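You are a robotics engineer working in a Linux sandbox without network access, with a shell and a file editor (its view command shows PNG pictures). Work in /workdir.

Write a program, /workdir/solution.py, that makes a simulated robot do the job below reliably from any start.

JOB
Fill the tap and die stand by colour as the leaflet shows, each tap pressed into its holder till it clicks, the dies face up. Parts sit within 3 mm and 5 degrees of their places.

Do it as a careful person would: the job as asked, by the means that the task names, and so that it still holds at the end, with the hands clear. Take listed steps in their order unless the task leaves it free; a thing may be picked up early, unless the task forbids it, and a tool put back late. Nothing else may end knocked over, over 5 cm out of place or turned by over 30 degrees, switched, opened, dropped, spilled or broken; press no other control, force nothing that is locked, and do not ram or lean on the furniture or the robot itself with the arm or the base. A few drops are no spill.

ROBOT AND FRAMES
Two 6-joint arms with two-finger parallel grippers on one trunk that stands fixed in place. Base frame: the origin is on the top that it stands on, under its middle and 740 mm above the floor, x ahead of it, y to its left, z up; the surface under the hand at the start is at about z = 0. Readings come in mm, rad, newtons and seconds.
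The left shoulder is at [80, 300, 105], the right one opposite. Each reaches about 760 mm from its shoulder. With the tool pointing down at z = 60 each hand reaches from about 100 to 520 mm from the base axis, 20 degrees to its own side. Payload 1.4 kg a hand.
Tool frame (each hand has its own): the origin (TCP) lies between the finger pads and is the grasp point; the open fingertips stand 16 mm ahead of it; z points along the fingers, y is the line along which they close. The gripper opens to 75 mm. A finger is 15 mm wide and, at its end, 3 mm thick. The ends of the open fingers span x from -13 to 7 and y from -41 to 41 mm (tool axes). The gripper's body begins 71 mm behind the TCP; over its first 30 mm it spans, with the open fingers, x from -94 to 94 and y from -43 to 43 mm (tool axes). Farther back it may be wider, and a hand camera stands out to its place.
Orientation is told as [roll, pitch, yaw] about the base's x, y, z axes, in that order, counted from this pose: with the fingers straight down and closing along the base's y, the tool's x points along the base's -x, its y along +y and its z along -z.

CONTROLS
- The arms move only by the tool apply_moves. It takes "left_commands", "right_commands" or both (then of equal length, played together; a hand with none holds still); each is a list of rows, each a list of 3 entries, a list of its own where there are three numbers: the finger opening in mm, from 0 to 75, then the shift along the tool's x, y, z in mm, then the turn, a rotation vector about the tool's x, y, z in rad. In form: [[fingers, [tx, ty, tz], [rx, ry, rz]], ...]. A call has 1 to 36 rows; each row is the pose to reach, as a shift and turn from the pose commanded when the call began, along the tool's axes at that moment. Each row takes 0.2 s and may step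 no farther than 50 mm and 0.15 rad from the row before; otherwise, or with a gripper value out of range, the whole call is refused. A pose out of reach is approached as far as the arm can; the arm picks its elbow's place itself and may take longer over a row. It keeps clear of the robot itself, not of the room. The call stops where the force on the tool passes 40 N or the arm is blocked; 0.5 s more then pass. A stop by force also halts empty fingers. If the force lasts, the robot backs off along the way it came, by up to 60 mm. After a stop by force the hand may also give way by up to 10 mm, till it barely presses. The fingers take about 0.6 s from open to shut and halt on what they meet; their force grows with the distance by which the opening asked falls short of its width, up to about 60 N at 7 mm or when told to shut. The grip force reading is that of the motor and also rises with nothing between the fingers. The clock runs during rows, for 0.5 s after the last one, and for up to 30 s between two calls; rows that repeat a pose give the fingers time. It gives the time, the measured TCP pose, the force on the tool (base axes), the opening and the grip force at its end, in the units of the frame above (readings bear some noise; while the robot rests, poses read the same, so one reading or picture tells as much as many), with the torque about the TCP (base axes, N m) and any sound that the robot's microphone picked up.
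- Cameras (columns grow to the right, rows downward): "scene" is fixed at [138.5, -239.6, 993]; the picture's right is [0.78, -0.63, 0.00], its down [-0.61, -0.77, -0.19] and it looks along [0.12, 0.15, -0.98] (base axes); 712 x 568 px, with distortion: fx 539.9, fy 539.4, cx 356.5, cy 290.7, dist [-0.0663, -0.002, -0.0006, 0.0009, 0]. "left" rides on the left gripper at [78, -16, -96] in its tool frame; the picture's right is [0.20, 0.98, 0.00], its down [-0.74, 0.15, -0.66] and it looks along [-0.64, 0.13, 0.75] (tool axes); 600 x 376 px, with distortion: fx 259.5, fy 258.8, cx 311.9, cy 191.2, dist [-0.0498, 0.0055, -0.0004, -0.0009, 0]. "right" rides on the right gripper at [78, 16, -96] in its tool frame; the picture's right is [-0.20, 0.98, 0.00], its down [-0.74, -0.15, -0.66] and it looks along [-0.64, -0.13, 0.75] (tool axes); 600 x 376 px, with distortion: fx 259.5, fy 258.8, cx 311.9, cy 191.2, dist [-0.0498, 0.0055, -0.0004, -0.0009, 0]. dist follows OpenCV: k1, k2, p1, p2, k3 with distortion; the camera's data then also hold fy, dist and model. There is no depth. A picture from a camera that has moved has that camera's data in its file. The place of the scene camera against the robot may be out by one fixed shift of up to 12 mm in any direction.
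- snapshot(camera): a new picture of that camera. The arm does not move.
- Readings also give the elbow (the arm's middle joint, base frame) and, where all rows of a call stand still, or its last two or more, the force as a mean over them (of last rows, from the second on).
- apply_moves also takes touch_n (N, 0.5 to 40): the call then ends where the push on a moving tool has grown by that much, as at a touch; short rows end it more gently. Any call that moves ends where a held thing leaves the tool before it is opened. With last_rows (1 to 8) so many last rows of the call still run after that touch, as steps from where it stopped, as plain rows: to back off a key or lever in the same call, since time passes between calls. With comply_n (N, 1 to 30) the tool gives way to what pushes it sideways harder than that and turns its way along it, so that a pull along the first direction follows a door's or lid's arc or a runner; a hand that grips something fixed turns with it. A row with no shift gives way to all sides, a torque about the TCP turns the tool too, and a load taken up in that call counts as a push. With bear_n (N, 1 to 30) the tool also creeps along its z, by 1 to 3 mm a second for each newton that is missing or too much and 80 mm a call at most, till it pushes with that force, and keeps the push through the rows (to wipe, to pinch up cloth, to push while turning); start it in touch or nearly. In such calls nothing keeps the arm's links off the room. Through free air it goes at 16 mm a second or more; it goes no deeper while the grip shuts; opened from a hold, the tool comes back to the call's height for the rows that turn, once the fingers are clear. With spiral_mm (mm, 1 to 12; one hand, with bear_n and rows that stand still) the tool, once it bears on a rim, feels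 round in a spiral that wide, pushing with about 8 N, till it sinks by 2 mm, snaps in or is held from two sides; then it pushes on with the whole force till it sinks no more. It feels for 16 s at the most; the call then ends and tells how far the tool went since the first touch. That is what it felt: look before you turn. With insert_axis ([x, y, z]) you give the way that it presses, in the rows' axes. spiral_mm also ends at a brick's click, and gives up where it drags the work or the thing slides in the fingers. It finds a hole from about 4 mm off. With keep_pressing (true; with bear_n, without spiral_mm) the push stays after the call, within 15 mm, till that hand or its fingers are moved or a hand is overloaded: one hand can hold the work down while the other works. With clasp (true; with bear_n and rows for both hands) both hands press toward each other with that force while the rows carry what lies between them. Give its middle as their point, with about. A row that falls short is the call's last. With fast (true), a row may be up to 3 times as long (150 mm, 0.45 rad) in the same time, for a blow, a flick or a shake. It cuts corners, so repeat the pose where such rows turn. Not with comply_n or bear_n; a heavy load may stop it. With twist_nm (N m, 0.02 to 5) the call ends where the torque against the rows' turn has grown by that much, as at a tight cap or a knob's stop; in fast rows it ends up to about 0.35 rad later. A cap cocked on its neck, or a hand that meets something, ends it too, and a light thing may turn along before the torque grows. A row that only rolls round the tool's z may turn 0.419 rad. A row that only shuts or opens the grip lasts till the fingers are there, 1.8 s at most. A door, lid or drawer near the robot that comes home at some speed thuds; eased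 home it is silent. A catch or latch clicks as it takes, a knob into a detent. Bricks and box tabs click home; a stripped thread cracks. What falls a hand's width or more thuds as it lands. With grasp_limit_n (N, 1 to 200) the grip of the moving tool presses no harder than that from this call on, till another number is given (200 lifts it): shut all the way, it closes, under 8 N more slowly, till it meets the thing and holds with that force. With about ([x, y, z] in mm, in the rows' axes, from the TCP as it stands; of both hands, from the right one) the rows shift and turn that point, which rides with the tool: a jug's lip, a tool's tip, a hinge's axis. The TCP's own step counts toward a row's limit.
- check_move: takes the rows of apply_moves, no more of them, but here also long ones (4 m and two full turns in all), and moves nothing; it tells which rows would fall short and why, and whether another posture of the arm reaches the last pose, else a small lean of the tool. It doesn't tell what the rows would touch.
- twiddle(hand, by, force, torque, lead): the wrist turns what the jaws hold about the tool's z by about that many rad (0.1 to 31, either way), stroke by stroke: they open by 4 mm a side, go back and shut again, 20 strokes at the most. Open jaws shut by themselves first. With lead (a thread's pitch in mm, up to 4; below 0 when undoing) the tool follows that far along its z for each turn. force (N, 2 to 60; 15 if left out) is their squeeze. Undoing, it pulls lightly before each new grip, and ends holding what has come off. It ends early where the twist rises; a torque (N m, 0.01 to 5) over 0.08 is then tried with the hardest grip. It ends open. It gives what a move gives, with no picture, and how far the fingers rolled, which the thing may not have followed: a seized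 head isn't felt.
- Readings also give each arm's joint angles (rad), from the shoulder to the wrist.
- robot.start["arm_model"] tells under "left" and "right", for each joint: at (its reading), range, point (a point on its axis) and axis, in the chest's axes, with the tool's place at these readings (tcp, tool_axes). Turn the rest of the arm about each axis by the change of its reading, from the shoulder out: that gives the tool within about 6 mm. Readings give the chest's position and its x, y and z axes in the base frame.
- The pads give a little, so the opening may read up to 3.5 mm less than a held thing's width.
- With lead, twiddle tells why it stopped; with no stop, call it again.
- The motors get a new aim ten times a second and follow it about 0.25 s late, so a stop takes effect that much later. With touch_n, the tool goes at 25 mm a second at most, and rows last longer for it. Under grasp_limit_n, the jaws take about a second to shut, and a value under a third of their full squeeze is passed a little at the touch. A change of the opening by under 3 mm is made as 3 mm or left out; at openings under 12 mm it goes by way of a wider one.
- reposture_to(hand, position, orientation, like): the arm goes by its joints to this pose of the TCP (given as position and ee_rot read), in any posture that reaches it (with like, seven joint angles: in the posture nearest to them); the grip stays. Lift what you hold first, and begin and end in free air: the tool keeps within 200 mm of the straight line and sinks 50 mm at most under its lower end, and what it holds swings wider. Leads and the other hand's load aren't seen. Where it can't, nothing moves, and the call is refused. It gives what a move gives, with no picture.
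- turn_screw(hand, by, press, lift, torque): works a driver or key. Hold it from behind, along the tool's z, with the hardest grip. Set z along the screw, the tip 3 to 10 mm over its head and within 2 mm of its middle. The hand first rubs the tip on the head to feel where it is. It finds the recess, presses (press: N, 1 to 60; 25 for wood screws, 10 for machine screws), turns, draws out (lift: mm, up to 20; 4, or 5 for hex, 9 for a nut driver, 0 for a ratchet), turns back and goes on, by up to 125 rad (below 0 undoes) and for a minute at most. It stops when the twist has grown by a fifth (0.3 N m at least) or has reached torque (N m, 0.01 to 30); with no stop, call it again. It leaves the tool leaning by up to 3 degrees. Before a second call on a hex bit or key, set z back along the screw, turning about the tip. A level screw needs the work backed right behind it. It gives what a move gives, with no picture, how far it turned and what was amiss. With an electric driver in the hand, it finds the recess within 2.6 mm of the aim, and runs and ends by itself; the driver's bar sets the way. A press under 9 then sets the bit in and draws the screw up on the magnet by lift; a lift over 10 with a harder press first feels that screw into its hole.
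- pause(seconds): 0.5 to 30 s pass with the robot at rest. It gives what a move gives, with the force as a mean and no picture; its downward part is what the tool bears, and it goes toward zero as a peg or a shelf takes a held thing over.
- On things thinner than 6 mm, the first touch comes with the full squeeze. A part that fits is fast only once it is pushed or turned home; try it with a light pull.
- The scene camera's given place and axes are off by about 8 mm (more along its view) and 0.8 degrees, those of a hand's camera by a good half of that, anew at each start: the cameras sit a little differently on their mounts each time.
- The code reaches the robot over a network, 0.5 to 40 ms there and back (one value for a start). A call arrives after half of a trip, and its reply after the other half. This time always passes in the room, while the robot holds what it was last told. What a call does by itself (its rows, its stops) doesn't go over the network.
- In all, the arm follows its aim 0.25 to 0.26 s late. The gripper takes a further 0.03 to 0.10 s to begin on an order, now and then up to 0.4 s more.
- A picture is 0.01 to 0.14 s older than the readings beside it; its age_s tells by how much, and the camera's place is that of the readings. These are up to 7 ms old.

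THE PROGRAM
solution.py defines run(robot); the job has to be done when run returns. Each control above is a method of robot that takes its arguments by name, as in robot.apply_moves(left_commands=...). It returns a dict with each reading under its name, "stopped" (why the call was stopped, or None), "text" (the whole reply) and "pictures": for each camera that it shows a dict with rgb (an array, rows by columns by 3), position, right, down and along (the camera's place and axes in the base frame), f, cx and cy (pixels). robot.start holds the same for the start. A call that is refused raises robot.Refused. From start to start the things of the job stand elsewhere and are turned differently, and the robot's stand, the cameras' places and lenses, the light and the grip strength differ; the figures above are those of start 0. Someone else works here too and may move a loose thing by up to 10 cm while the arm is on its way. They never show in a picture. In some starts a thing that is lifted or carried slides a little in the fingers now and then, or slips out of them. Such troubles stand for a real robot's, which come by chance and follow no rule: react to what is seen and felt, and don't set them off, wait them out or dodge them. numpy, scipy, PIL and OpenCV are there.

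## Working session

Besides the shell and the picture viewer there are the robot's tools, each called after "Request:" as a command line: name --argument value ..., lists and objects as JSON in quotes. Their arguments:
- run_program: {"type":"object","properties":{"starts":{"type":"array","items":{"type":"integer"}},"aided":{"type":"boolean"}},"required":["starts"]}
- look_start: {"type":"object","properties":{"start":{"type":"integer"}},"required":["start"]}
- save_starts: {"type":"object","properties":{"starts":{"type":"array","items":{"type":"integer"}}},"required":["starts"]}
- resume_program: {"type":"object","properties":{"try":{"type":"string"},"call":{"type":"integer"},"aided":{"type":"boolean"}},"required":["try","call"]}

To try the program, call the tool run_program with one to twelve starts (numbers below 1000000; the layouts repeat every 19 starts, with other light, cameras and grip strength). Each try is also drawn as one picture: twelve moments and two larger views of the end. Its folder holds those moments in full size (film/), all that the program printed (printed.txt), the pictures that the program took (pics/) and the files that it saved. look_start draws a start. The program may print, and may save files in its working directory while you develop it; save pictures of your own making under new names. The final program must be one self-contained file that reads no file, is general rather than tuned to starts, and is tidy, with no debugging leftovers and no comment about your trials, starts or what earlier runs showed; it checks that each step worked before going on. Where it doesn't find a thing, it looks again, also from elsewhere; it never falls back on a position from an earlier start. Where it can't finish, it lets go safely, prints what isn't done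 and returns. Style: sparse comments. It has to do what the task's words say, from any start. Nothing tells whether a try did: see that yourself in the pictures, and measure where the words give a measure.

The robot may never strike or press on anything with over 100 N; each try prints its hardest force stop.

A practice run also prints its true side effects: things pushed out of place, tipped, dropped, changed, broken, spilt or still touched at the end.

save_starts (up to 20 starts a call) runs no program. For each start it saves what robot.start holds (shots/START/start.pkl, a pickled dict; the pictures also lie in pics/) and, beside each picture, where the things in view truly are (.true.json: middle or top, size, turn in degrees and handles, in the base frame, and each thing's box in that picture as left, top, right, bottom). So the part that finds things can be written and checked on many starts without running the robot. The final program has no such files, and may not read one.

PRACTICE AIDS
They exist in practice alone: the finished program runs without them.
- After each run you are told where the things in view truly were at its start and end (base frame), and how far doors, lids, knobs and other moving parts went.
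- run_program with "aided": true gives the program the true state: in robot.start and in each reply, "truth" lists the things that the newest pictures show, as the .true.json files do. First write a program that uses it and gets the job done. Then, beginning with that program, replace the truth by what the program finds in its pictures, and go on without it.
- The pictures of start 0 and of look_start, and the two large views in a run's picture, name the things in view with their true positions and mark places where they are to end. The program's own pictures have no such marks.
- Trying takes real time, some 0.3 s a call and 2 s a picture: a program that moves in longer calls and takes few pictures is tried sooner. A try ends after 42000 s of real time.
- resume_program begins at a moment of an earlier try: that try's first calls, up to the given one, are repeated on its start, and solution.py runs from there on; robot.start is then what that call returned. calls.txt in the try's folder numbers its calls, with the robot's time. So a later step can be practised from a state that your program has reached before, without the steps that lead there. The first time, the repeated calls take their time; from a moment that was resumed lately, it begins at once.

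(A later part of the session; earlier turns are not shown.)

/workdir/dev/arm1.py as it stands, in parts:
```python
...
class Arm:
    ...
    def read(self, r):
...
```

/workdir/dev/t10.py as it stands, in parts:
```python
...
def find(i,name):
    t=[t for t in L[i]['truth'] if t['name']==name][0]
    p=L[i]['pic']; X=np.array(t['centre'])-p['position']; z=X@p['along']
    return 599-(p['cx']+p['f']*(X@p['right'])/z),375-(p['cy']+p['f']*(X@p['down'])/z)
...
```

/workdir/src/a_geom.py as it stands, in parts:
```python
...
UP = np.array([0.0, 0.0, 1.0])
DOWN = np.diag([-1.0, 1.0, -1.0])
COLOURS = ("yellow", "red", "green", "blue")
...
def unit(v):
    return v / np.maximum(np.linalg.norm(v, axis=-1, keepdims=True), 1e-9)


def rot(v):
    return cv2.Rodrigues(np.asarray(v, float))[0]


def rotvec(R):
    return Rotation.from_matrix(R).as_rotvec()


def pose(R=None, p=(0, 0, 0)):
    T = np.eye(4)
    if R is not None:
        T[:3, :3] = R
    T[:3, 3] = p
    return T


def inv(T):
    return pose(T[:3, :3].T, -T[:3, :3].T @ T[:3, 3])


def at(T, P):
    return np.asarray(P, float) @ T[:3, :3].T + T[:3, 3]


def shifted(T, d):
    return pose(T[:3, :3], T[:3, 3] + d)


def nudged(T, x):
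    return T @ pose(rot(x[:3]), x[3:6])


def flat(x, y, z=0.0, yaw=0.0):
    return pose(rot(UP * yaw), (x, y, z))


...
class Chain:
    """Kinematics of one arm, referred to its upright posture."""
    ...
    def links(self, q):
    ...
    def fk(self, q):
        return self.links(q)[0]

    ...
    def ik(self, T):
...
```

View /workdir/tmp/a.png

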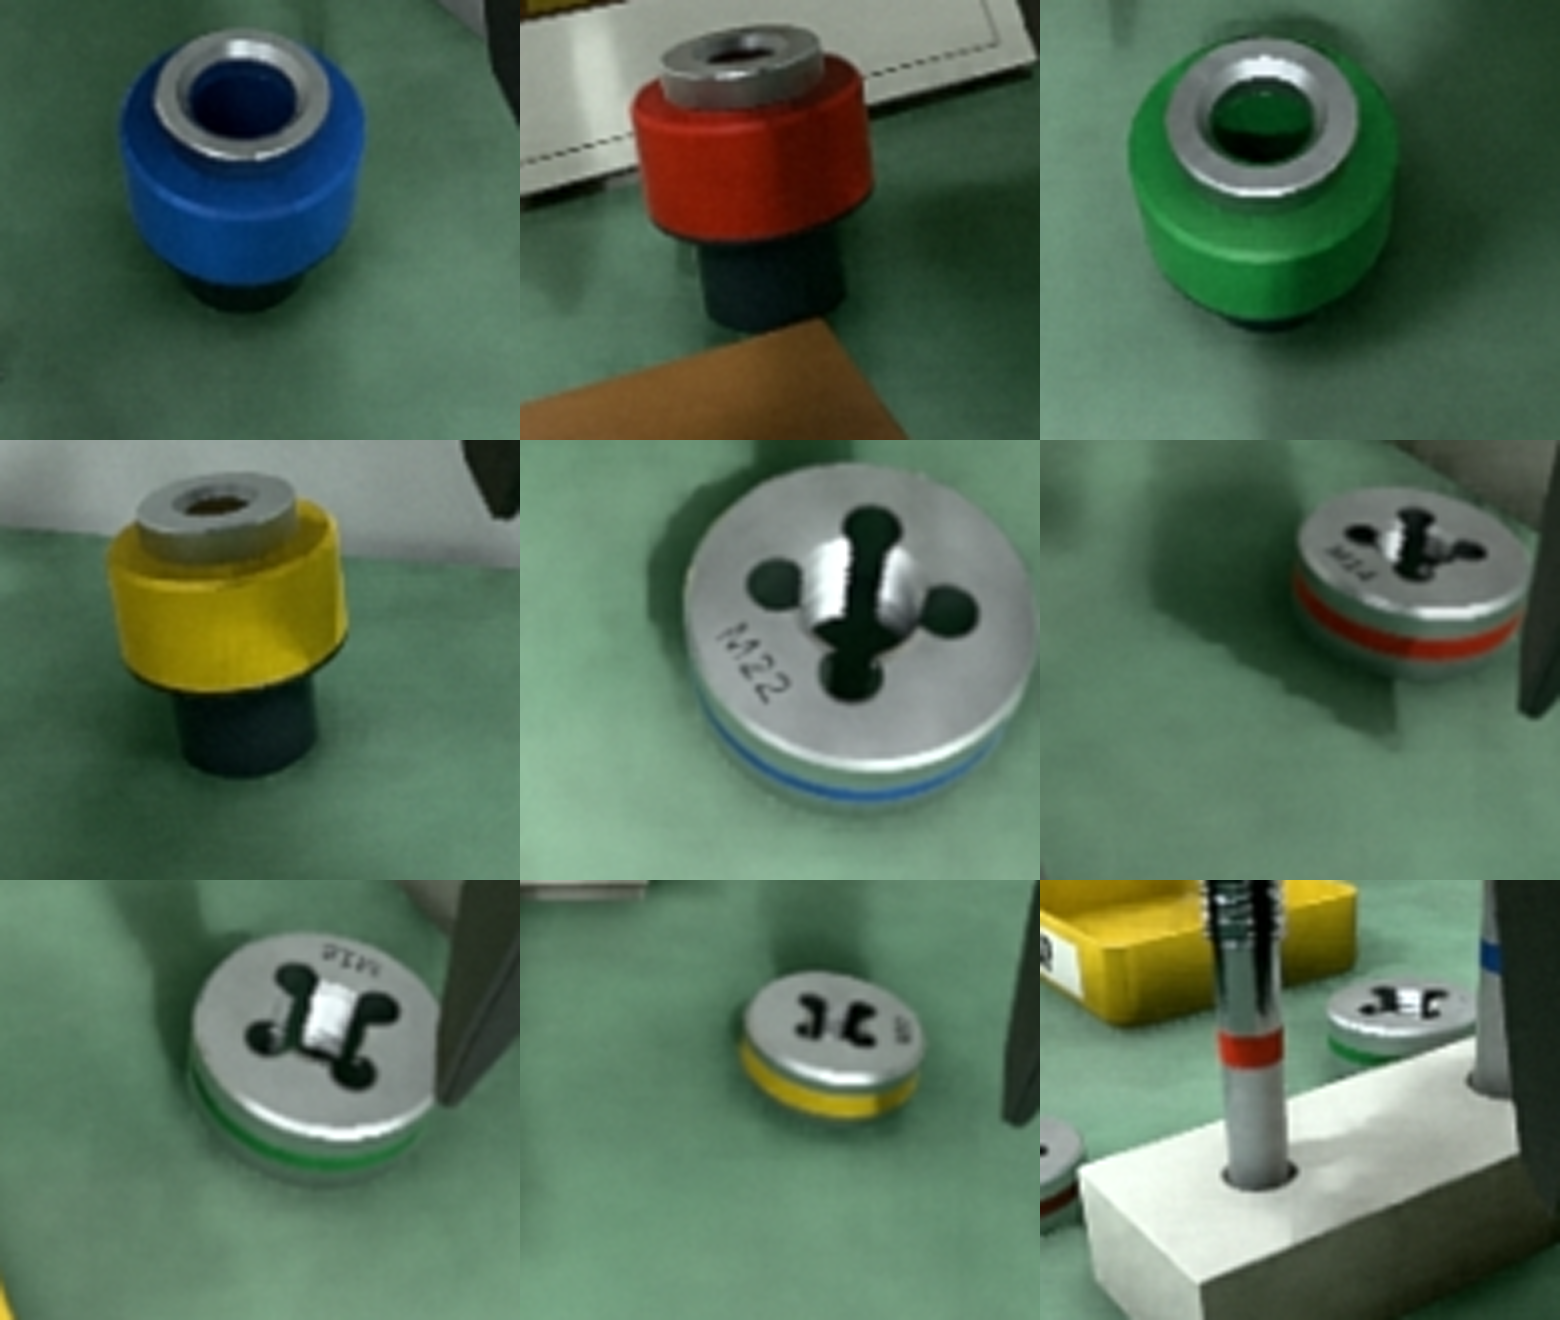

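View /workdir/tmp/b.png

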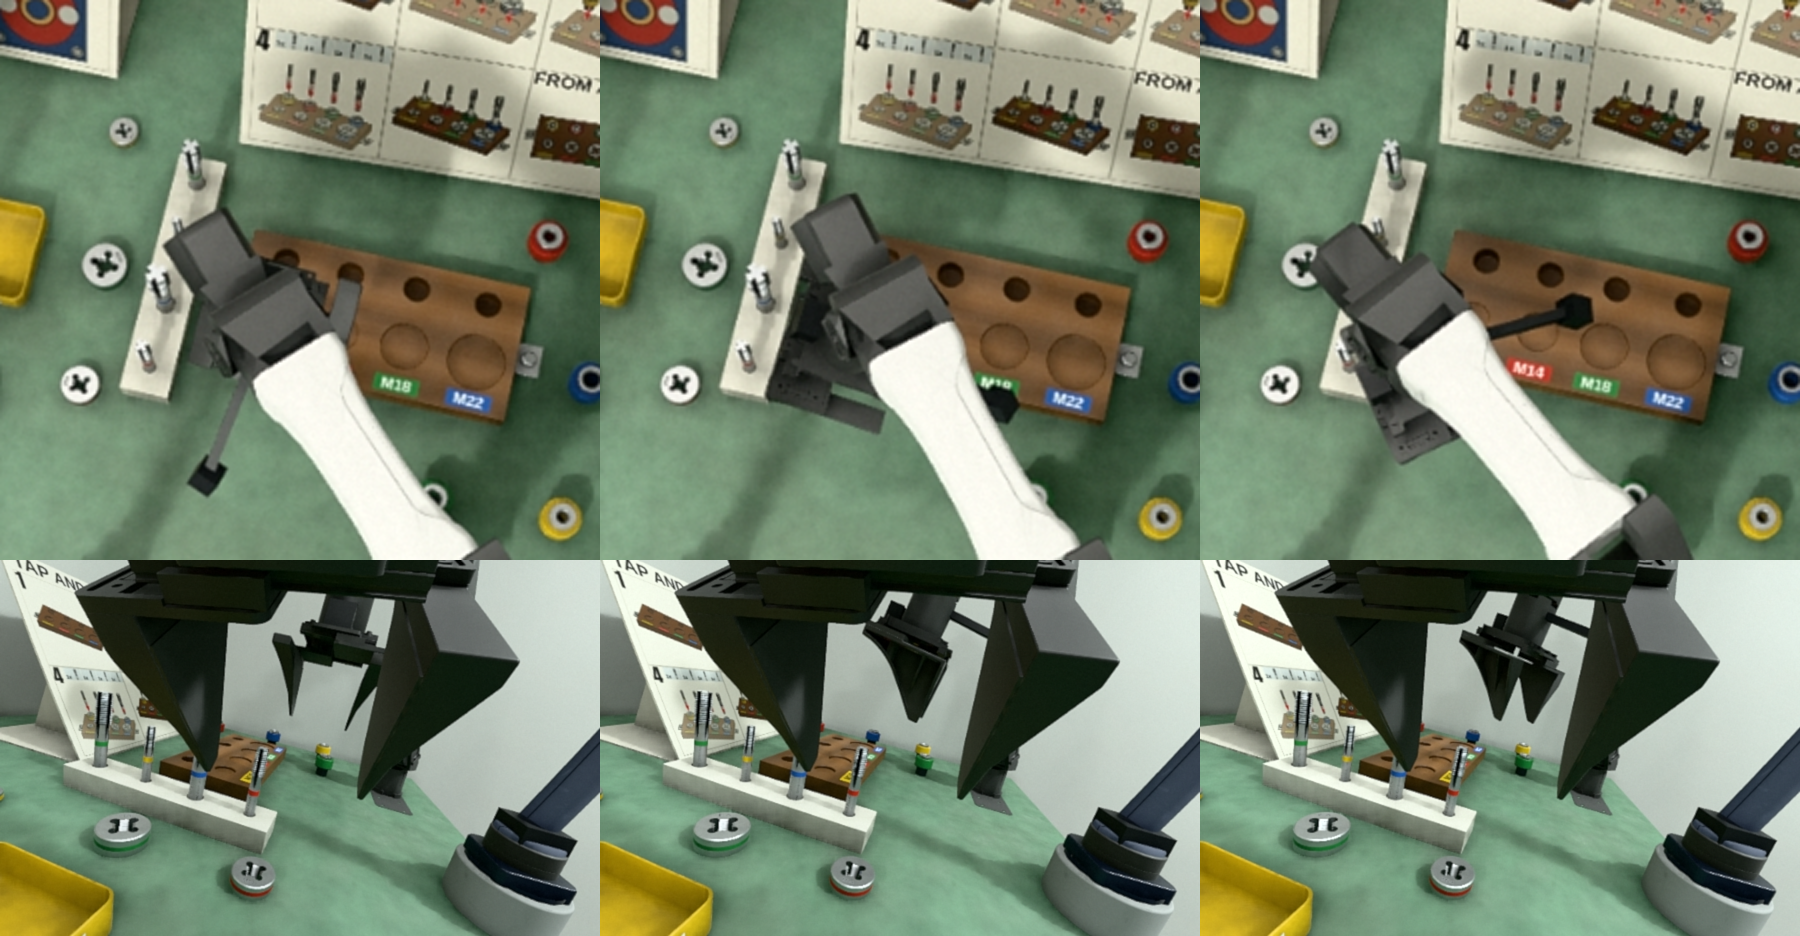

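```bash
cd /workdir/dev; cat > t11.py <<'EOF'
from cam0 import *
import json
np.set_printoptions(precision=2,suppress=True,linewidth=160)
def feats(rgb):
    l=np.log(rgb.astype(float)+8); return np.stack([l[...,0]-l[...,2],l[...,1]-(l[...,0]+l[...,2])/2],-1)
tiles=[];W=[];TB=[]
for i in range(38):
    d=pickle.load(open(f'/workdir/shots/{i}/start.pkl','rb')); row=[]
    for c in ('scene','left','right'):
        im=cv2.GaussianBlur(d['pictures'][c]['rgb'],(0,0),1); f=feats(im); v=im.max(2)
        m=(np.abs(f[...,0])<.3)&(np.abs(f[...,1])<.15)&(v>90)&(v<245)
        w=np.median(f[m],0); t=(f[...,1]>.17)&(f[...,0]<.1)&(v>40)
        W.append(w); TB.append(np.r_[np.percentile(f[t][:,0]-w[0],[5,50,95]),np.percentile(f[t][:,1]-w[1],[5,50,95]),np.median(v[t])])
        if i<12:
            g=f[v>25]-w; H=np.histogram2d(-g[:,1],g[:,0],bins=150,range=[[-1.5,1.5],[-2.5,2.5]])[0]
            row.append(np.clip(np.log1p(H)*45,0,255).astype(np.uint8))
    if row: tiles.append(np.hstack(row))
W=np.array(W);TB=np.array(TB)
print(W[:18].reshape(6,6)); print(W.min(0),W.max(0)); print(TB.min(0),np.median(TB,0),TB.max(0),sep='\n')
for run in ('004_start3','006_start41'):
  o=[]
  for l in [l for l in pickle.load(open(f'../runs/{run}/log.pkl','rb')) if l['kind']=='pic'][8:30:3]:
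    im=cv2.GaussianBlur(l['pic']['rgb'],(0,0),1); f=feats(im); v=im.max(2); m=(np.abs(f[...,0])<.3)&(np.abs(f[...,1])<.15)&(v>90)&(v<245)
    o.append(np.r_[np.median(f[m],0),im.mean()])
  print(np.array(o).T)
cv2.imwrite('../tmp/a.png',np.vstack([np.hstack(tiles[i:i+3]) for i in range(0,12,3)]))
EOF
python3 t11.py
```

```text
[[ 0.1   0.06  0.1   0.06  0.09  0.06]
 [ 0.1  -0.    0.05  0.03 -0.07  0.04]
 [ 0.03  0.04  0.18  0.04  0.15  0.05]
 [-0.01  0.01 -0.    0.03  0.01  0.03]
 [ 0.02  0.04  0.06  0.05  0.04  0.04]
 [ 0.08  0.03  0.04  0.05  0.01  0.03]]
[-0.13 -0.  ] [0.24 0.07]
[-2.23 -0.2  -0.14  0.14  0.17  0.21 60.  ]
[ -0.14  -0.09  -0.05   0.17   0.21   0.35 110.  ]
[ -0.03  -0.01   0.03   0.23   0.72   1.14 156.  ]
[[  0.01   0.02   0.07   0.01   0.01   0.01   0.02   0.01]
 [  0.03   0.03   0.04   0.03   0.03   0.03   0.03   0.03]
 [120.54 106.12 102.62 113.13 116.55 120.24 107.94 104.3 ]]
[[  0.    -0.02  -0.04  -0.04  -0.04   0.01   0.02   0.02]
 [  0.06   0.06   0.05   0.06   0.05   0.05   0.05   0.06]
 [100.54 102.64 103.51 104.31 103.67 106.67 112.98 109.35]]
```

View /workdir/tmp/a.png

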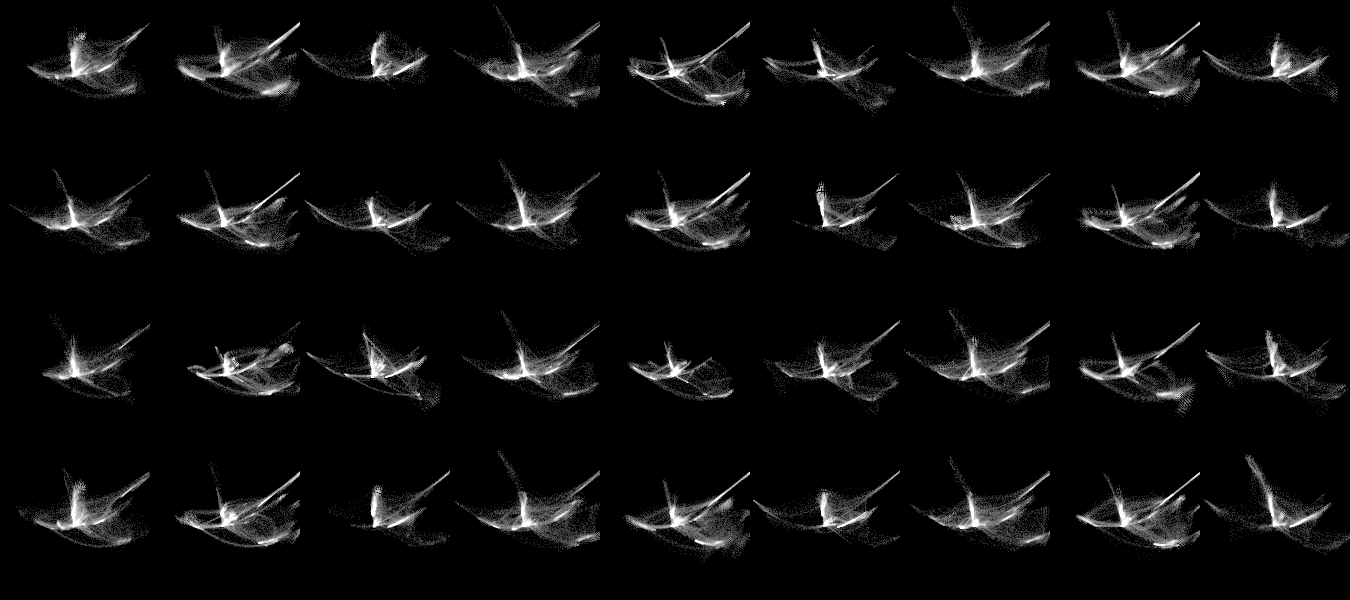

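```bash
cd /workdir/src; cat > b_vision.py <<'EOF'


# ---------------------------------------------------------------- pictures

YELLOW, RED, GREEN, BLUE, TABLE, WOOD, STEEL, DARK, LIGHT = range(9)


def ramp(x, a, b):
    return np.clip((x - a) / (b - a), 0, 1)


def colour_maps(rgb):
    """Per pixel, how much it looks like each material, after white balance."""
    log = np.log(rgb + 8)
    u, v = log[..., 0] - log[..., 2], log[..., 1] - (log[..., 0] + log[..., 2]) / 2
    value = rgb.max(2)
    neutral = (np.abs(u) < 0.3) & (np.abs(v - 0.02) < 0.1) & (value > 80) & (value < 245)
    if neutral.sum() > 1000:
        u, v = u - np.clip(np.median(u[neutral]) - 0.02, -0.12, 0.15), v - np.clip(np.median(v[neutral]), 0, 0.06)
    chroma, hue = np.hypot(u, 1.155 * v), np.degrees(np.arctan2(1.155 * v, u))

    def band(middle, half, soft):
        return ramp(np.abs((hue - middle + 180) % 360 - 180), half + soft, half)

    lit = ramp(value, 14, 28)
    green = band(115, 22, 12) * ramp(chroma, 0.62, 0.92) * lit
    maps = [band(28, 8, 5) * ramp(chroma, 0.6, 1.1) * lit,
            band(-28, 13, 7) * ramp(chroma, 0.5, 0.9) * lit,
            green,
            band(180, 17, 12) * ramp(chroma, 0.4, 0.8) * lit,
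            band(105, 27, 15) * ramp(chroma, 0.08, 0.2) * lit * (1 - green),
            band(6, 11, 6) * ramp(chroma, 0.25, 0.45) * lit,
            ramp(chroma, 0.27, 0.11) * ramp(value, 45, 70),
            ramp(value, 65, 30) * ramp(chroma, 0.9, 0.5),
            log.mean(2) * 1.5]
    return np.array(maps, np.float32)


def sample(image, uv, smooth=cv2.INTER_LINEAR):
    shape = uv.shape[:-1]
    uv = np.clip(uv, -1e4, 1e4).astype(np.float32).reshape(-1, shape[-1], 2)
    out = cv2.remap(image, uv, None, smooth, borderMode=cv2.BORDER_REPLICATE)
    return out.reshape(shape + image.shape[2:])


class View:
    """One picture with the pose of its camera."""

    def __init__(self, picture):
        self.rgb = cv2.GaussianBlur(np.asarray(picture["rgb"], np.float32), (0, 0), 0.7)
        self.maps = colour_maps(self.rgb)
        self.size = np.array(self.rgb.shape[1::-1])
        self.focal = np.array([picture["f"], picture.get("fy", picture["f"])], float)
        self.centre = np.array([picture["cx"], picture["cy"]], float)
        self.dist = np.array(picture.get("dist", np.zeros(5)), float)
        axes = np.array([picture["right"], picture["down"], picture["along"]], float).T
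        self.T = pose(Rotation.from_matrix(axes).as_matrix(), picture["position"])
        self.open = np.ones(self.rgb.shape[:2], np.uint8)
        self.source = self.state = None

    @property
    def eye(self):
        return self.T[:3, 3]

    def project(self, P, T=None):
        T = self.T if T is None else T
        X = (np.asarray(P, float) - T[:3, 3]) @ T[:3, :3]
        z = np.maximum(X[..., 2], 1e-3)
        x, y = X[..., 0] / z, X[..., 1] / z
        r2 = np.minimum(x * x + y * y, 4)
        k1, k2, p1, p2, k3 = self.dist
        g = 1 + r2 * (k1 + r2 * (k2 + r2 * k3))
        return np.stack([x * g + 2 * p1 * x * y + p2 * (r2 + 2 * x * x),
                         y * g + 2 * p2 * x * y + p1 * (r2 + 2 * y * y)], -1) * self.focal + self.centre

    def rays(self, uv):
        K = np.array([[self.focal[0], 0, self.centre[0]], [0, self.focal[1], self.centre[1]], [0, 0, 1]])
        xy = cv2.undistortPoints(np.asarray(uv, float).reshape(-1, 1, 2), K, self.dist).reshape(-1, 2)
        return unit(np.c_[xy, np.ones(len(xy))]) @ self.T[:3, :3].T

    def on_plane(self, uv, z):
        d = self.rays(uv)
        return self.eye + d * ((z - self.eye[2]) / np.minimum(d[:, 2], -1e-3))[:, None]

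    def sees(self, uv, border=3):
        ok = ((uv >= border) & (uv < self.size - 1 - border)).all(-1)
        ij = np.where(ok[..., None], uv, 0).round().astype(int)
        return ok & (self.open[ij[..., 1], ij[..., 0]] > 0)

    def kind_at(self, kind, uv):
        ij = np.clip(uv, 0, self.size - 1.001)
        i, f = ij.astype(int), ij % 1
        x, y, fx, fy = i[..., 0], i[..., 1], f[..., 0], f[..., 1]
        m = self.maps
        return ((m[kind, y, x] * (1 - fx) + m[kind, y, x + 1] * fx) * (1 - fy)
                + (m[kind, y + 1, x] * (1 - fx) + m[kind, y + 1, x + 1] * fx) * fy)

    def scale(self, p):
        """Pixels per millimetre at a point."""
        return self.focal[0] / max((p - self.eye) @ self.T[:3, 2], 20.0)


# ---------------------------------------------------------------- shapes

def edges(P, along, out, kind, side=1):
    """Rows of edge samples: point, tangent, outward way, material, and the side it lies on."""
    n = len(P)
    return np.c_[P, np.broadcast_to(along, (n, 3)), np.broadcast_to(out, (n, 3)), np.full(n, kind), np.full(n, side)]


def line(a, b, out, kind, n, side=1):
    a, b = np.array(a, float), np.array(b, float)
    f = np.linspace(0.1, 0.9, n)[:, None] if n > 1 else np.array([[0.5]])
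    return edges(a + (b - a) * f, unit(b - a), out, kind, side)


def circle(centre, r, kind, n, side=1):
    a = (np.arange(n) + 0.5) * 2 * np.pi / n
    out = np.c_[np.cos(a), np.sin(a), np.zeros(n)]
    return edges(centre + r * out, np.cross(UP, out), out, kind, side)


def rectangle(centre, hx, hy, kind, nx, ny):
    c = np.array(centre, float)
    return np.vstack([line(c + (s * hx, -hy, 0), c + (s * hx, hy, 0), (s, 0, 0), kind, ny) for s in (1, -1)]
                     + [line(c + (-hx, s * hy, 0), c + (hx, s * hy, 0), (0, s, 0), kind, nx) for s in (1, -1)])


def limbs(eye, r, z0, z1, kind, n):
    spread = np.arccos(min(r / max(np.hypot(eye[0], eye[1]), 1e-6), 1.0))
    if spread < 0.5:
        return np.zeros((0, 11))
    rows = []
    for a in np.arctan2(eye[1], eye[0]) + np.array([spread, -spread]):
        out = np.array([np.cos(a), np.sin(a), 0])
        rows.append(line(r * out + UP * z0, r * out + UP * z1, out, kind, n))
    return np.vstack(rows)


def facing(rows, eye):
    return ((eye - rows[:, :3]) * rows[:, 6:9]).sum(1) > 0


def blocked(P, eye, r, z0, z1):
    """Whether an upright cylinder lies between the points and the eye."""
    d = eye - P
    a, b = np.maximum((d[:, :2] ** 2).sum(1), 1e-9), (P[:, :2] * d[:, :2]).sum(1)
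    disc = b * b - a * ((P[:, :2] ** 2).sum(1) - r * r)
    root = np.sqrt(np.maximum(disc, 0))
    dz = np.where(np.abs(d[:, 2]) < 1e-6, 1e-6, d[:, 2])
    t0, t1 = (z0 - P[:, 2]) / dz, (z1 - P[:, 2]) / dz
    first = np.maximum(np.maximum((-b - root) / a, np.minimum(t0, t1)), 0)
    return (disc > 0) & (first < np.minimum(np.minimum((-b + root) / a, np.maximum(t0, t1)), 1))


class Turned:
    """A round part, with its origin in the middle of its foot."""
    solids = ()

    def visible(self, rows, eye):
        rows = np.vstack(rows)
        for r, z0, z1 in self.solids:
            rows = rows[~blocked(rows[:, :3], eye, r - 0.4, z0 + 0.4, z1 - 0.4)]
        return rows


class Die(Turned):
    kind = "die"

    def __init__(self, colour):
        self.colour, self.name = colour, COLOURS[colour] + " die"
        self.radius, self.height = ((15, 11), (19, 14), (22.5, 18), (27.5, 22))[colour]
        self.solids = [(self.radius, 0, self.height)]
        self.k = np.array([0.5, 0.5, 0.5, 0.0, 0.5, 0.5, 2.5, 0.0])

    def outline(self, eye):
        r, h, k = self.radius, self.height, self.k
        top = circle(UP * (h - k[0]), r - k[1], STEEL, 48)
        front = circle(UP * (h - k[4]), r - k[2], LIGHT, 48)
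        upper = circle(UP * (h / 2 + k[3] + k[6]), r + k[7], self.colour, 32, -1)
        lower = circle(UP * (h / 2 + k[3] - k[6]), r + k[7], self.colour, 32)
        rows = [top[~facing(top, eye)], front[facing(front, eye)]]
        if np.hypot(*eye[:2]) > 0.4 * abs(eye[2]):
            rows += [e[facing(e, eye * (0.3, 0.3, 1))] for e in (upper, lower)]
        return np.vstack(rows)


class Holder(Turned):
    kind, radius, height = "holder", 19.0, 46.0
    solids = [(12, 0, 20), (18.5, 20, 40), (13, 40, 46)]

    def __init__(self, colour):
        self.colour, self.name = colour, COLOURS[colour] + " holder"
        self.k = np.array([19, 39.5, 21, 13.2, 45.5, 12, 0.0, 19])

    def outline(self, eye):
        k = self.k
        top, foot = circle(UP * k[1], k[7], self.colour, 40), circle(UP * k[2], k[0], self.colour, 40)
        nose, stub = circle(UP * k[4], k[3], STEEL, 32), circle(UP * k[6], k[5], LIGHT, 24, -1)
        shank = limbs(eye, k[5], 1, 19, LIGHT, 5)
        shank[:, 10] = -1
        return self.visible([top[~facing(top, eye)], foot[facing(foot, eye)], nose[~facing(nose, eye)], stub[facing(stub, eye)],
                             limbs(eye, k[0], k[2], k[1], self.colour, 6), shank], eye)


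class Stand:
    name, solids = "stand", ()
    k = np.array([69.5, 139.4, 0, 0, 101.4, 37, -29.6, -101.4, 43.4, 12.6, -55.1, 8.2, 22.1])
    height = 30.0

    def outline(self, eye):
        k = self.k
        rim = rectangle((k[2], k[3], self.height), k[0], k[1], WOOD, 16, 32)
        rows = [rim[~facing(rim, eye)]]
        for colour, y in enumerate(k[4:8]):
            rows += [circle((k[8], y, self.height), k[9], LIGHT, 20, -1),
                     rectangle((k[10], y, self.height), k[11], k[12], colour, 3, 8)]
        return np.vstack(rows)


# ---------------------------------------------------------------- edge fitting

def pixel_normals(view, T, rows):
    p = view.project(at(T, rows[:, :3]))
    t = unit(view.project(at(T, rows[:, :3] + 0.3 * rows[:, 3:6])) - p)
    n = np.c_[t[:, 1], -t[:, 0]]
    way = ((view.project(at(T, rows[:, :3] + 0.3 * rows[:, 6:9])) - p) * n).sum(1)
    return p, n * np.where(way < 0, -1, 1)[:, None]


def exposed(view, shape, T, others=()):
    rows = shape.outline(at(inv(T), view.eye))
    P = at(T, rows[:, :3])
    keep = view.sees(view.project(P))
    for other, where in others:
        back = inv(where)
        for r, z0, z1 in other.solids:
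            keep &= ~blocked(at(back, P), at(back, view.eye), r + 2, z0 - 1, z1 + 2)
    return rows[keep], keep.mean() if len(keep) else 0.0


def contrast(view, rows, p, n, step):
    """How well the pixels p separate each sample's material from its surroundings, 0 to 1."""
    kind, side = rows[:, 9].astype(int), rows[:, 10]
    return np.clip(side * (view.kind_at(kind, p - step * n) - view.kind_at(kind, p + step * n)), 0, 1)


def trace(view, T, rows, reach):
    p, n = pixel_normals(view, T, rows)
    s = np.arange(-reach - 1, reach + 1.01, 0.5)
    G = p + n * s[:, None, None]
    colour = sample(view.rgb, G, cv2.INTER_CUBIC)
    slope, s = np.linalg.norm(colour[2:] - colour[:-2], axis=-1), s[1:-1]
    fitting = contrast(view, rows, G[1:-1], n, 1.5)
    peak = (slope[1:-1] >= slope[:-2]) & (slope[1:-1] >= slope[2:])
    merit = (np.sqrt(slope) * fitting * np.exp(-0.5 * (s[:, None] / reach) ** 2))[1:-1] * peak
    j, i = merit.argmax(0) + 1, np.arange(len(p))
    a, b, c = slope[j - 1, i], slope[j, i], slope[j + 1, i]
    offset = s[j] + 0.25 * np.clip((a - c) / np.minimum(a - 2 * b + c, -1e-6), -1, 1)
    weight = ramp(fitting[j, i], 0.08, 0.3) * ramp(b, 2, 6) * (merit.max(0) > 0)
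    return p + n * offset[:, None], n, weight


def best_shift(view, shape, T, shifts, others=(), step=2.0):
    rows = exposed(view, shape, T, others)[0]
    if len(rows) < 8:
        return T
    n = pixel_normals(view, T, rows)[1]
    p = view.project(at(T, rows[:, :3]) + shifts[:, None])
    score = (np.sqrt(contrast(view, rows, p, n, step)) * view.sees(p)).mean(1)
    far = np.linalg.norm(shifts, axis=1)
    return shifted(T, shifts[np.argmax(score - 0.03 * far / far.max())])


def disc(radius, step):
    g = np.arange(-int(radius / step), int(radius / step) + 1) * step
    P = np.stack(np.meshgrid(g, g, [0.0]), -1).reshape(-1, 3)
    return P[np.linalg.norm(P, axis=1) <= radius]


class Fit:
    """Pose of a shape from its edges in a picture; spread is the prior's sigma in the shape's own axes."""

    def __init__(self, view, shape, T, spread, others=(), reaches=(5, 3, 2)):
        spread = np.asarray(spread, float)
        prior = np.linalg.inv(np.diag(spread ** 2) if spread.ndim == 1 else spread)
        start, x = T, np.zeros(6)
        self.T, self.info, self.support, self.count, self.shown = T, np.zeros((6, 6)), 0.0, 0, 0.0
        for reach in reaches:
            rows, self.shown = exposed(view, shape, self.T, others)
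            if len(rows) < 8:
                self.support = 0.0
                return
            q, n, w = trace(view, self.T, rows, reach)
            P, sigma = rows[:, :3], 0.4 * np.sqrt(max(len(rows) / 25, 1))
            for _ in range(4):
                p = view.project(at(self.T, P))
                e = ((p - q) * n).sum(1)
                moves = [np.cross(a, P) for a in np.eye(3)] + list(np.eye(3))
                A = np.array([((view.project(at(self.T, P + 1e-4 * m)) - p) * n).sum(1) for m in moves]).T * 1e4
                k = w / (1 + (e / (0.25 * reach)) ** 2) / sigma ** 2
                self.info = A.T @ (A * k[:, None])
                x = x - np.linalg.solve(self.info + prior, A.T @ (k * e) + prior @ x)
                self.T = nudged(start, x)
            good = (np.abs(((view.project(at(self.T, P)) - q) * n).sum(1)) < 1.0) * w
            self.support, self.count = good.mean(), good.sum()
        self.strain = np.sqrt(x @ prior @ x)
        self.cov = np.linalg.inv(self.info + prior)


class Fingers:
    """Outline of the two fingers in the tool frame."""
    INNER = np.array([[6, 0, 16], [-4.7, 0, 16.2], [-14.2, 0, 6], [-21.9, 0, -4], [-31.7, 0, -18], [-41.8, 0, -32]])
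    OUTER = np.array([[6, 2.6, 16], [6.7, 7, -11.5], [7.2, 19.2, -42]])

    def __init__(self, gap):
        self.gap = gap

    def outline(self, eye):
        rows = []
        for s in (1, -1):
            inner, outer = (V * (1, s, 1) + (0, s * self.gap / 2, 0) for V in (self.INNER, self.OUTER))
            rows += [line(a, b, (-1, -s, 1), LIGHT, n, -1) for a, b, n in zip(inner, inner[1:], (4, 5, 5, 6, 6))]
            rows += [line(a, b, (0, s, 0), LIGHT, n, -1) for a, b, n in zip(outer, outer[1:], (12, 18))]
            rows.append(line(inner[0], outer[0], UP, LIGHT, 2, -1))
        return np.vstack(rows)

    def hulls(self):
        tip = [(x, y, 16) for x in (6, -5) for y in (0, 2.6)]
        waist = [(x, y, -11.5) for x in (7, -28) for y in (0, 7)]
        root = [(x, y, z) for x, z in ((7, -42), (5, -54), (-15, -80), (-60, -55)) for y in (0, 26)]
        parts = [np.array(V) * (1, s, 1) + (0, s * self.gap / 2, 0) for V in (tip + waist, waist + root) for s in (1, -1)]
        wide = max(self.gap / 2 + 28, 52)
        return parts + [np.array([(x, y, z) for x in (-8, -90) for y in (-wide, wide) for z in (-60, -110)])]
EOF
cat > c_arm.py <<'EOF'


# ---------------------------------------------------------------- the arms

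class Camera:
    """The fixed camera, with the error of its given pose."""

    def __init__(self):
        self.x = np.zeros(6)
        self.mean, self.info = np.zeros(6), np.diag(1 / np.array([0.012] * 3 + [9, 9, 14]) ** 2)

    def camera(self, state):
        return nudged(state, self.x)

    def sensitivity(self, state, p):
        return rigid_sensitivity(self.camera(state), p)


def rigid_sensitivity(T, p):
    """Turn, and shift at p, per turn and shift along the axes of T."""
    R = T[:3, :3]
    return np.block([[R, np.zeros((3, 3))], [np.cross(R.T, p - T[:3, 3]).T, R]])


class Hand:
    """Where a hand truly is: joint offsets, sag and backlash, and the camera's seat, all learnt from pictures."""

    def __init__(self, start, side):
        self.side = side
        self.chain = Chain(start["arm_model"][side], np.array(start["chest position"], float))
        self.x, self.mean = np.zeros(19), np.zeros(19)
        self.info = np.diag(1 / np.array([0.03] * 6 + [0.002, 0.002, 0.01, 0.01, 0.01, 0.01] + [0.003] + [0.008] * 3 + [4, 4, 6]) ** 2)
        reading = pose(Rotation.from_euler("xyz", start[side + "_ee_rot"]).as_matrix() @ DOWN, start[side + "_position"])
        self.seat = inv(reading) @ View(start["pictures"][side]).T

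    @property
    def mount(self):
        return nudged(self.seat, self.x[13:])

    def terms(self, q, way):
        weight = self.chain.weight(q)
        return np.c_[np.eye(6), np.diag(weight - (0, 4, 5, 0, 0, 0)), np.clip(weight / 0.05 - way, -1, 1)]

    def true_joints(self, q, way):
        return q + self.terms(q, way) @ self.x[:13]

    def camera(self, state):
        return self.chain.fk(self.true_joints(*state)) @ self.mount

    def sensitivity(self, state, p):
        T, points, axes = self.chain.links(self.true_joints(*state))
        joints = np.vstack([axes.T, np.cross(axes, p - points).T])
        return np.c_[joints @ self.terms(*state), rigid_sensitivity(T @ self.mount, p)]

    def fit_mount(self, views):
        """Finds the camera's seat from the fingers' outline in pictures, given as (view, gap)."""
        info = np.diag(1 / np.array([0.008] * 3 + [4, 4, 6]) ** 2)
        x = np.zeros(6)
        for view, gap in views:
            keep, view.T, view.open = (view.T, view.open), nudged(self.seat, x), np.ones_like(view.open)
            cov = np.linalg.inv(info)
            reach = 3 * np.sqrt(cov[3, 3]) + 1
            shifts = np.vstack([disc(reach, 0.8) + UP * z * reach for z in (-1, -0.5, 0, 0.5, 1)]) @ view.T[:3, :3].T
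            S = rigid_sensitivity(view.T, np.zeros(3))
            fit = Fit(view, Fingers(gap), best_shift(view, Fingers(gap), np.eye(4), shifts), S @ cov @ S.T * 4)
            if fit.support > 0.45:
                seen = inv(self.seat) @ inv(fit.T) @ view.T
                gain = S.T @ fit.info @ S
                x = np.linalg.solve(info + gain, info @ x + gain @ np.r_[rotvec(seen[:3, :3]), seen[:3, 3]])
                info = info + gain
            view.T, view.open = keep
        self.x[13:] = self.mean[13:] = x
        self.info[13:, 13:] = info
        return fit.support

    def mask(self, view, gap):
        view.open[:] = 1
        for hull in Fingers(gap).hulls():
            uv = np.clip(view.project(hull, self.mount), -2000, 2000)
            cv2.fillConvexPoly(view.open, cv2.convexHull(uv.round().astype(np.int32)), 0)
        view.open = cv2.erode(view.open, np.ones((7, 7), np.uint8))


class Sighting:
    """A thing's pose as one picture gave it, relative to the camera."""
    FLOOR = np.array([0.004] * 3 + [0.5] * 3)

    def __init__(self, view, thing, fit):
        self.source, self.state, self.thing = view.source, view.state, thing
        self.relative = inv(view.T) @ fit.T
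        cov = np.linalg.inv(fit.info + np.diag([1e-2] * 3 + [1e-4] * 3) + (0 if thing.shape.name == "stand" else np.diag([1e4] * 3 + [0] * 3)))
        cov += np.diag(self.FLOOR ** 2)
        if thing.shape.name != "stand":
            cov[:3, :3] += np.eye(3) * 1e3
        self.info = np.linalg.inv(cov)


def adjust(sightings, rounds=5):
    """Refits the cameras' errors and the things' places on the bench to all sightings."""
    sources = list({id(s.source): s.source for s in sightings}.values())
    things = list({id(s.thing): s.thing for s in sightings}.values())
    edges_at = np.cumsum([0] + [len(s.x) for s in sources] + [3] * len(things))
    span = {id(o): slice(a, b) for o, a, b in zip(sources + things, edges_at, edges_at[1:])}
    for turn in range(rounds):
        H, g = np.eye(edges_at[-1]) * 1e-6, np.zeros(edges_at[-1])
        for s in sources:
            i = span[id(s)]
            H[i, i] += s.info
            g[i] += s.info @ (s.x - s.mean)
        for s in sightings:
            seen, T = s.source.camera(s.state) @ s.relative, s.thing.T
            back = np.kron(np.eye(2), seen[:3, :3].T)
            e = back @ np.r_[rotvec(seen[:3, :3] @ T[:3, :3].T), seen[:3, 3] - T[:3, 3]]
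            A = np.zeros((6, len(g)))
            A[:, span[id(s.source)]] = back @ s.source.sensitivity(s.state, seen[:3, 3])
            A[:, span[id(s.thing)]] = -back[:, [3, 4, 2]]
            s.miss, s.error = e, np.sqrt(e @ s.info @ e)
            W = s.info / (1 + (s.error / (4 + 30 * 0.3 ** turn * (rounds > 3))) ** 2)
            H += A.T @ W @ A
            g += A.T @ W @ e
        step = -np.linalg.solve(H, g)
        for s in sources:
            s.x = s.x + step[span[id(s)]]
        for t in things:
            dx, dy, yaw = step[span[id(t)]]
            t.T = pose(rot(UP * yaw * (t.shape.name == "stand")) @ t.T[:3, :3], t.T[:3, 3] + (dx, dy, 0))


class Thing:
    def __init__(self, shape, T):
        self.shape, self.T = shape, T
EOF
cat > ../dev/lib.py <<'EOF'
import glob,pickle,json,os,sys,time
_src=''.join(open(f).read() for f in sorted(glob.glob('/workdir/src/[a-z]_*.py')))
open('/workdir/tmp/all.py','w').write(_src)
exec(compile(_src,'/workdir/tmp/all.py','exec'))
np.set_printoptions(precision=2,suppress=True,linewidth=170)
def save(name,im): cv2.imwrite('/workdir/tmp/'+name,np.clip(im,0,255).astype(np.uint8)[...,::-1] if im.ndim==3 else im)
def grid(ims,n):
    ims=list(ims)
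    while len(ims)%n: ims.append(ims[0]*0)
    return np.vstack([np.hstack(ims[i:i+n]) for i in range(0,len(ims),n)])
def overlay(view,items,centre=None,w=130,h=110,s=4,others=()):
    if centre is None: x=y=0; w,h=view.size
    else:
        c=view.project(centre); x=int(np.clip(c[0]-w//2,0,view.size[0]-w)); y=int(np.clip(c[1]-h//2,0,view.size[1]-h))
    im=cv2.resize(view.rgb[y:y+h,x:x+w]*(0.6+0.4*view.open[y:y+h,x:x+w,None]).astype(np.float32),None,fx=s,fy=s,interpolation=cv2.INTER_CUBIC).clip(0,255).astype(np.uint8)
    for shape,T in items:
        rows=exposed(view,shape,T,others)[0]
        if not len(rows): continue
        for p in view.project(at(T,rows[:,:3])):
            cv2.circle(im,tuple((((p-[x,y]+.5)*s-.5)*16).astype(int).tolist()),20 if s>1 else 12,(255,0,255),-1,cv2.LINE_AA,4)
    return im[::-1,::-1] if view.size[1]<400 else im
EOF
cat > ../dev/t12.py <<'EOF'
from lib import *
start=pickle.load(open('/workdir/shots/3/start.pkl','rb'))
def load(run):
    L=[l for l in pickle.load(open(f'../runs/{run}/log.pkl','rb')) if l['kind']=='pic' and l['side']!='scene']
    hands={s:Hand(start,s) for s in ('left','right')}; V=[]
    for l in L:
        v=View(l['pic']); s=l['side']; v.source=hands[s]; v.gap=l['r'][s+'_finger_gap']; v.truth=l['truth']
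        if 'q' in l: v.state=(l['q'],np.sign(l['lag']))
        else:
            q=hands[s].chain.ik(v.T@inv(hands[s].seat)); v.state=(q,np.sign(hands[s].chain.ik(l['C'])-q))
        V.append(v)
    for s,h in hands.items():
        vs=[(v,v.gap) for v in V if v.source is h and v.gap>10]
        if vs: print(s,h.fit_mount(vs[:16]),h.x[13:]*[1e3,1e3,1e3,1,1,1])
    for v in V: v.source.mask(v,v.gap); v.T=v.source.camera(v.state)
    return V,hands
TR={t['name']:t for t in json.load(open('/workdir/shots/3/pics/000_scene.true.json'))['things']}
things=[Thing(Stand(),flat(360,-200))]+[Thing(C(i),flat(*TR[c+n]['centre'][:2])) for C,n in((Die,' banded die'),(Holder,' tap holder')) for i,c in enumerate(COLOURS)]
def sight(V,search):
    S=[]
    for v in V:
        v.T=v.source.camera(v.state)
        for t in things:
            if t.shape.name!='stand' and v.scale(t.T[:3,3])<.8: continue
            T=best_shift(v,t.shape,t.T,disc(search,1.5)) if search else t.T
            f=Fit(v,t.shape,T,[.03]*3+[6]*3 if t.shape.name=='stand' else [.004]*3+[6]*3,reaches=(8,5,3,2) if search and t.shape.name=='stand' else (4,3,2))
            if f.support>.55 and f.count>(70 if t.shape.name=='stand' else 25): s=Sighting(v,t,f); s.view=v; s.fit=f; S.append(s)
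    return S
if __name__=='__main__':
  for run in ('006_start41','004_start3','004_start22'):
    V,hands=load(run)
    for search in (25,10,0):
        S=sight(V,search); adjust(S)
    print(len(S),'err',np.percentile([s.error for s in S],[50,90,100]),'stand miss',np.std([s.miss for s in S if s.thing is things[0]],0)*[1e3,1e3,1e3,1,1,1])
    for h in hands.values(): print(h.x[:13]*1e3,h.x[13:]*[1e3,1e3,1e3,1,1,1])
    print([t.T[:2,3].round(1).tolist() for t in things])
    if run[2]=='6':
        ims=[]
        for t in things[1:]:
            ss=sorted([s for s in S if s.thing is t],key=lambda s:-s.fit.count*s.view.scale(t.T[:3,3]))
            if ss: s=ss[0]; ims.append(overlay(s.view,[(t.shape,s.fit.T)],s.fit.T[:3,3]+UP*t.shape.height/2)); print(t.shape.name,len(ss),s.fit.support)
        ims.append(cv2.resize(overlay(V[1],[(things[0].shape,things[0].T)],s=1),(520,440)))
        save('a.png',grid(ims,3))
EOF
cd ../dev; time python3 t12.py
```

```text
left 0.6460760429319881 [ 0.83 -1.04 -3.59 -2.33  2.39  5.67]
right 0.9137931034482759 [ 3.29 -1.4   0.18 -4.37 -6.65 10.74]
126 err [2.82 5.2  9.91] stand miss [5.11 4.29 3.06 0.91 1.6  1.14]
[-49.1  -41.91  55.37  55.77 -23.15  35.68   0.     2.76  -0.82  14.46  -2.86   0.     1.91] [ 1.26 -0.78 -3.59 -2.36  2.43  5.68]
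[ 54.59 -16.58   3.72  -2.63  31.9   52.08   0.     0.71  -2.19  16.65   1.94  -0.06   1.92] [ 6.55 -3.07 -0.12 -4.18 -6.32 10.66]
[[355.7, -189.6], [491.4, 114.0], [224.6, 80.0], [347.2, 90.3], [188.2, 189.4], [214.8, -409.8], [485.0, -331.7], [200.2, -285.4], [353.3, -406.1]]
yellow die 4 0.8333333333333334
red die 23 0.6692971261191856
green die 23 0.8541401104801278
blue die 9 0.8594783881686752
yellow holder 6 0.9038721084642374
red holder 7 0.6098259639532356
green holder 6 0.739968619035004
blue holder 16 0.8641975308641975
right 0.8879310344827587 [11.53  6.19 -6.    4.66 -3.77  1.71]
127 err [2.35 3.94 6.53] stand miss [5.38 5.44 1.89 0.74 0.86 0.49]
[0. 0. 0. 0. 0. 0. 0. 0. 0. 0. 0. 0. 0.] [0. 0. 0. 0. 0. 0.]
[ 15.43 -20.93  -0.64   3.4   22.1   50.38   0.     1.47   3.63   8.65  10.46   0.46   2.21] [13.53  4.6  -6.27  4.86 -3.53  1.62]
[[359.3, -199.4], [491.4, 114.0], [237.7, 79.7], [347.2, 90.3], [207.2, 196.8], [210.4, -413.8], [484.3, -345.3], [200.8, -289.1], [349.6, -414.2]]
right 0.8793103448275862 [-13.1   12.54   2.08   4.14  -0.96  -3.45]
127 err [2.66 4.66 9.29] stand miss [5.11 6.76 3.97 1.13 1.19 0.68]
[0. 0. 0. 0. 0. 0. 0. 0. 0. 0. 0. 0. 0.] [0. 0. 0. 0. 0. 0.]
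[-37.5  -15.97  -2.21   3.12  22.75  50.11   0.     1.15   7.97   4.26  13.23   1.31   2.79] [-13.    13.5    1.69   4.01  -0.92  -3.55]
[[365.1, -215.4], [491.4, 114.0], [259.1, 67.4], [382.2, 68.4], [229.3, 186.6], [204.9, -422.0], [482.6, -367.8], [201.8, -296.6], [344.1, -429.6]]
real	0m43.605s
user	0m40.728s
sys	0m1.638s
```

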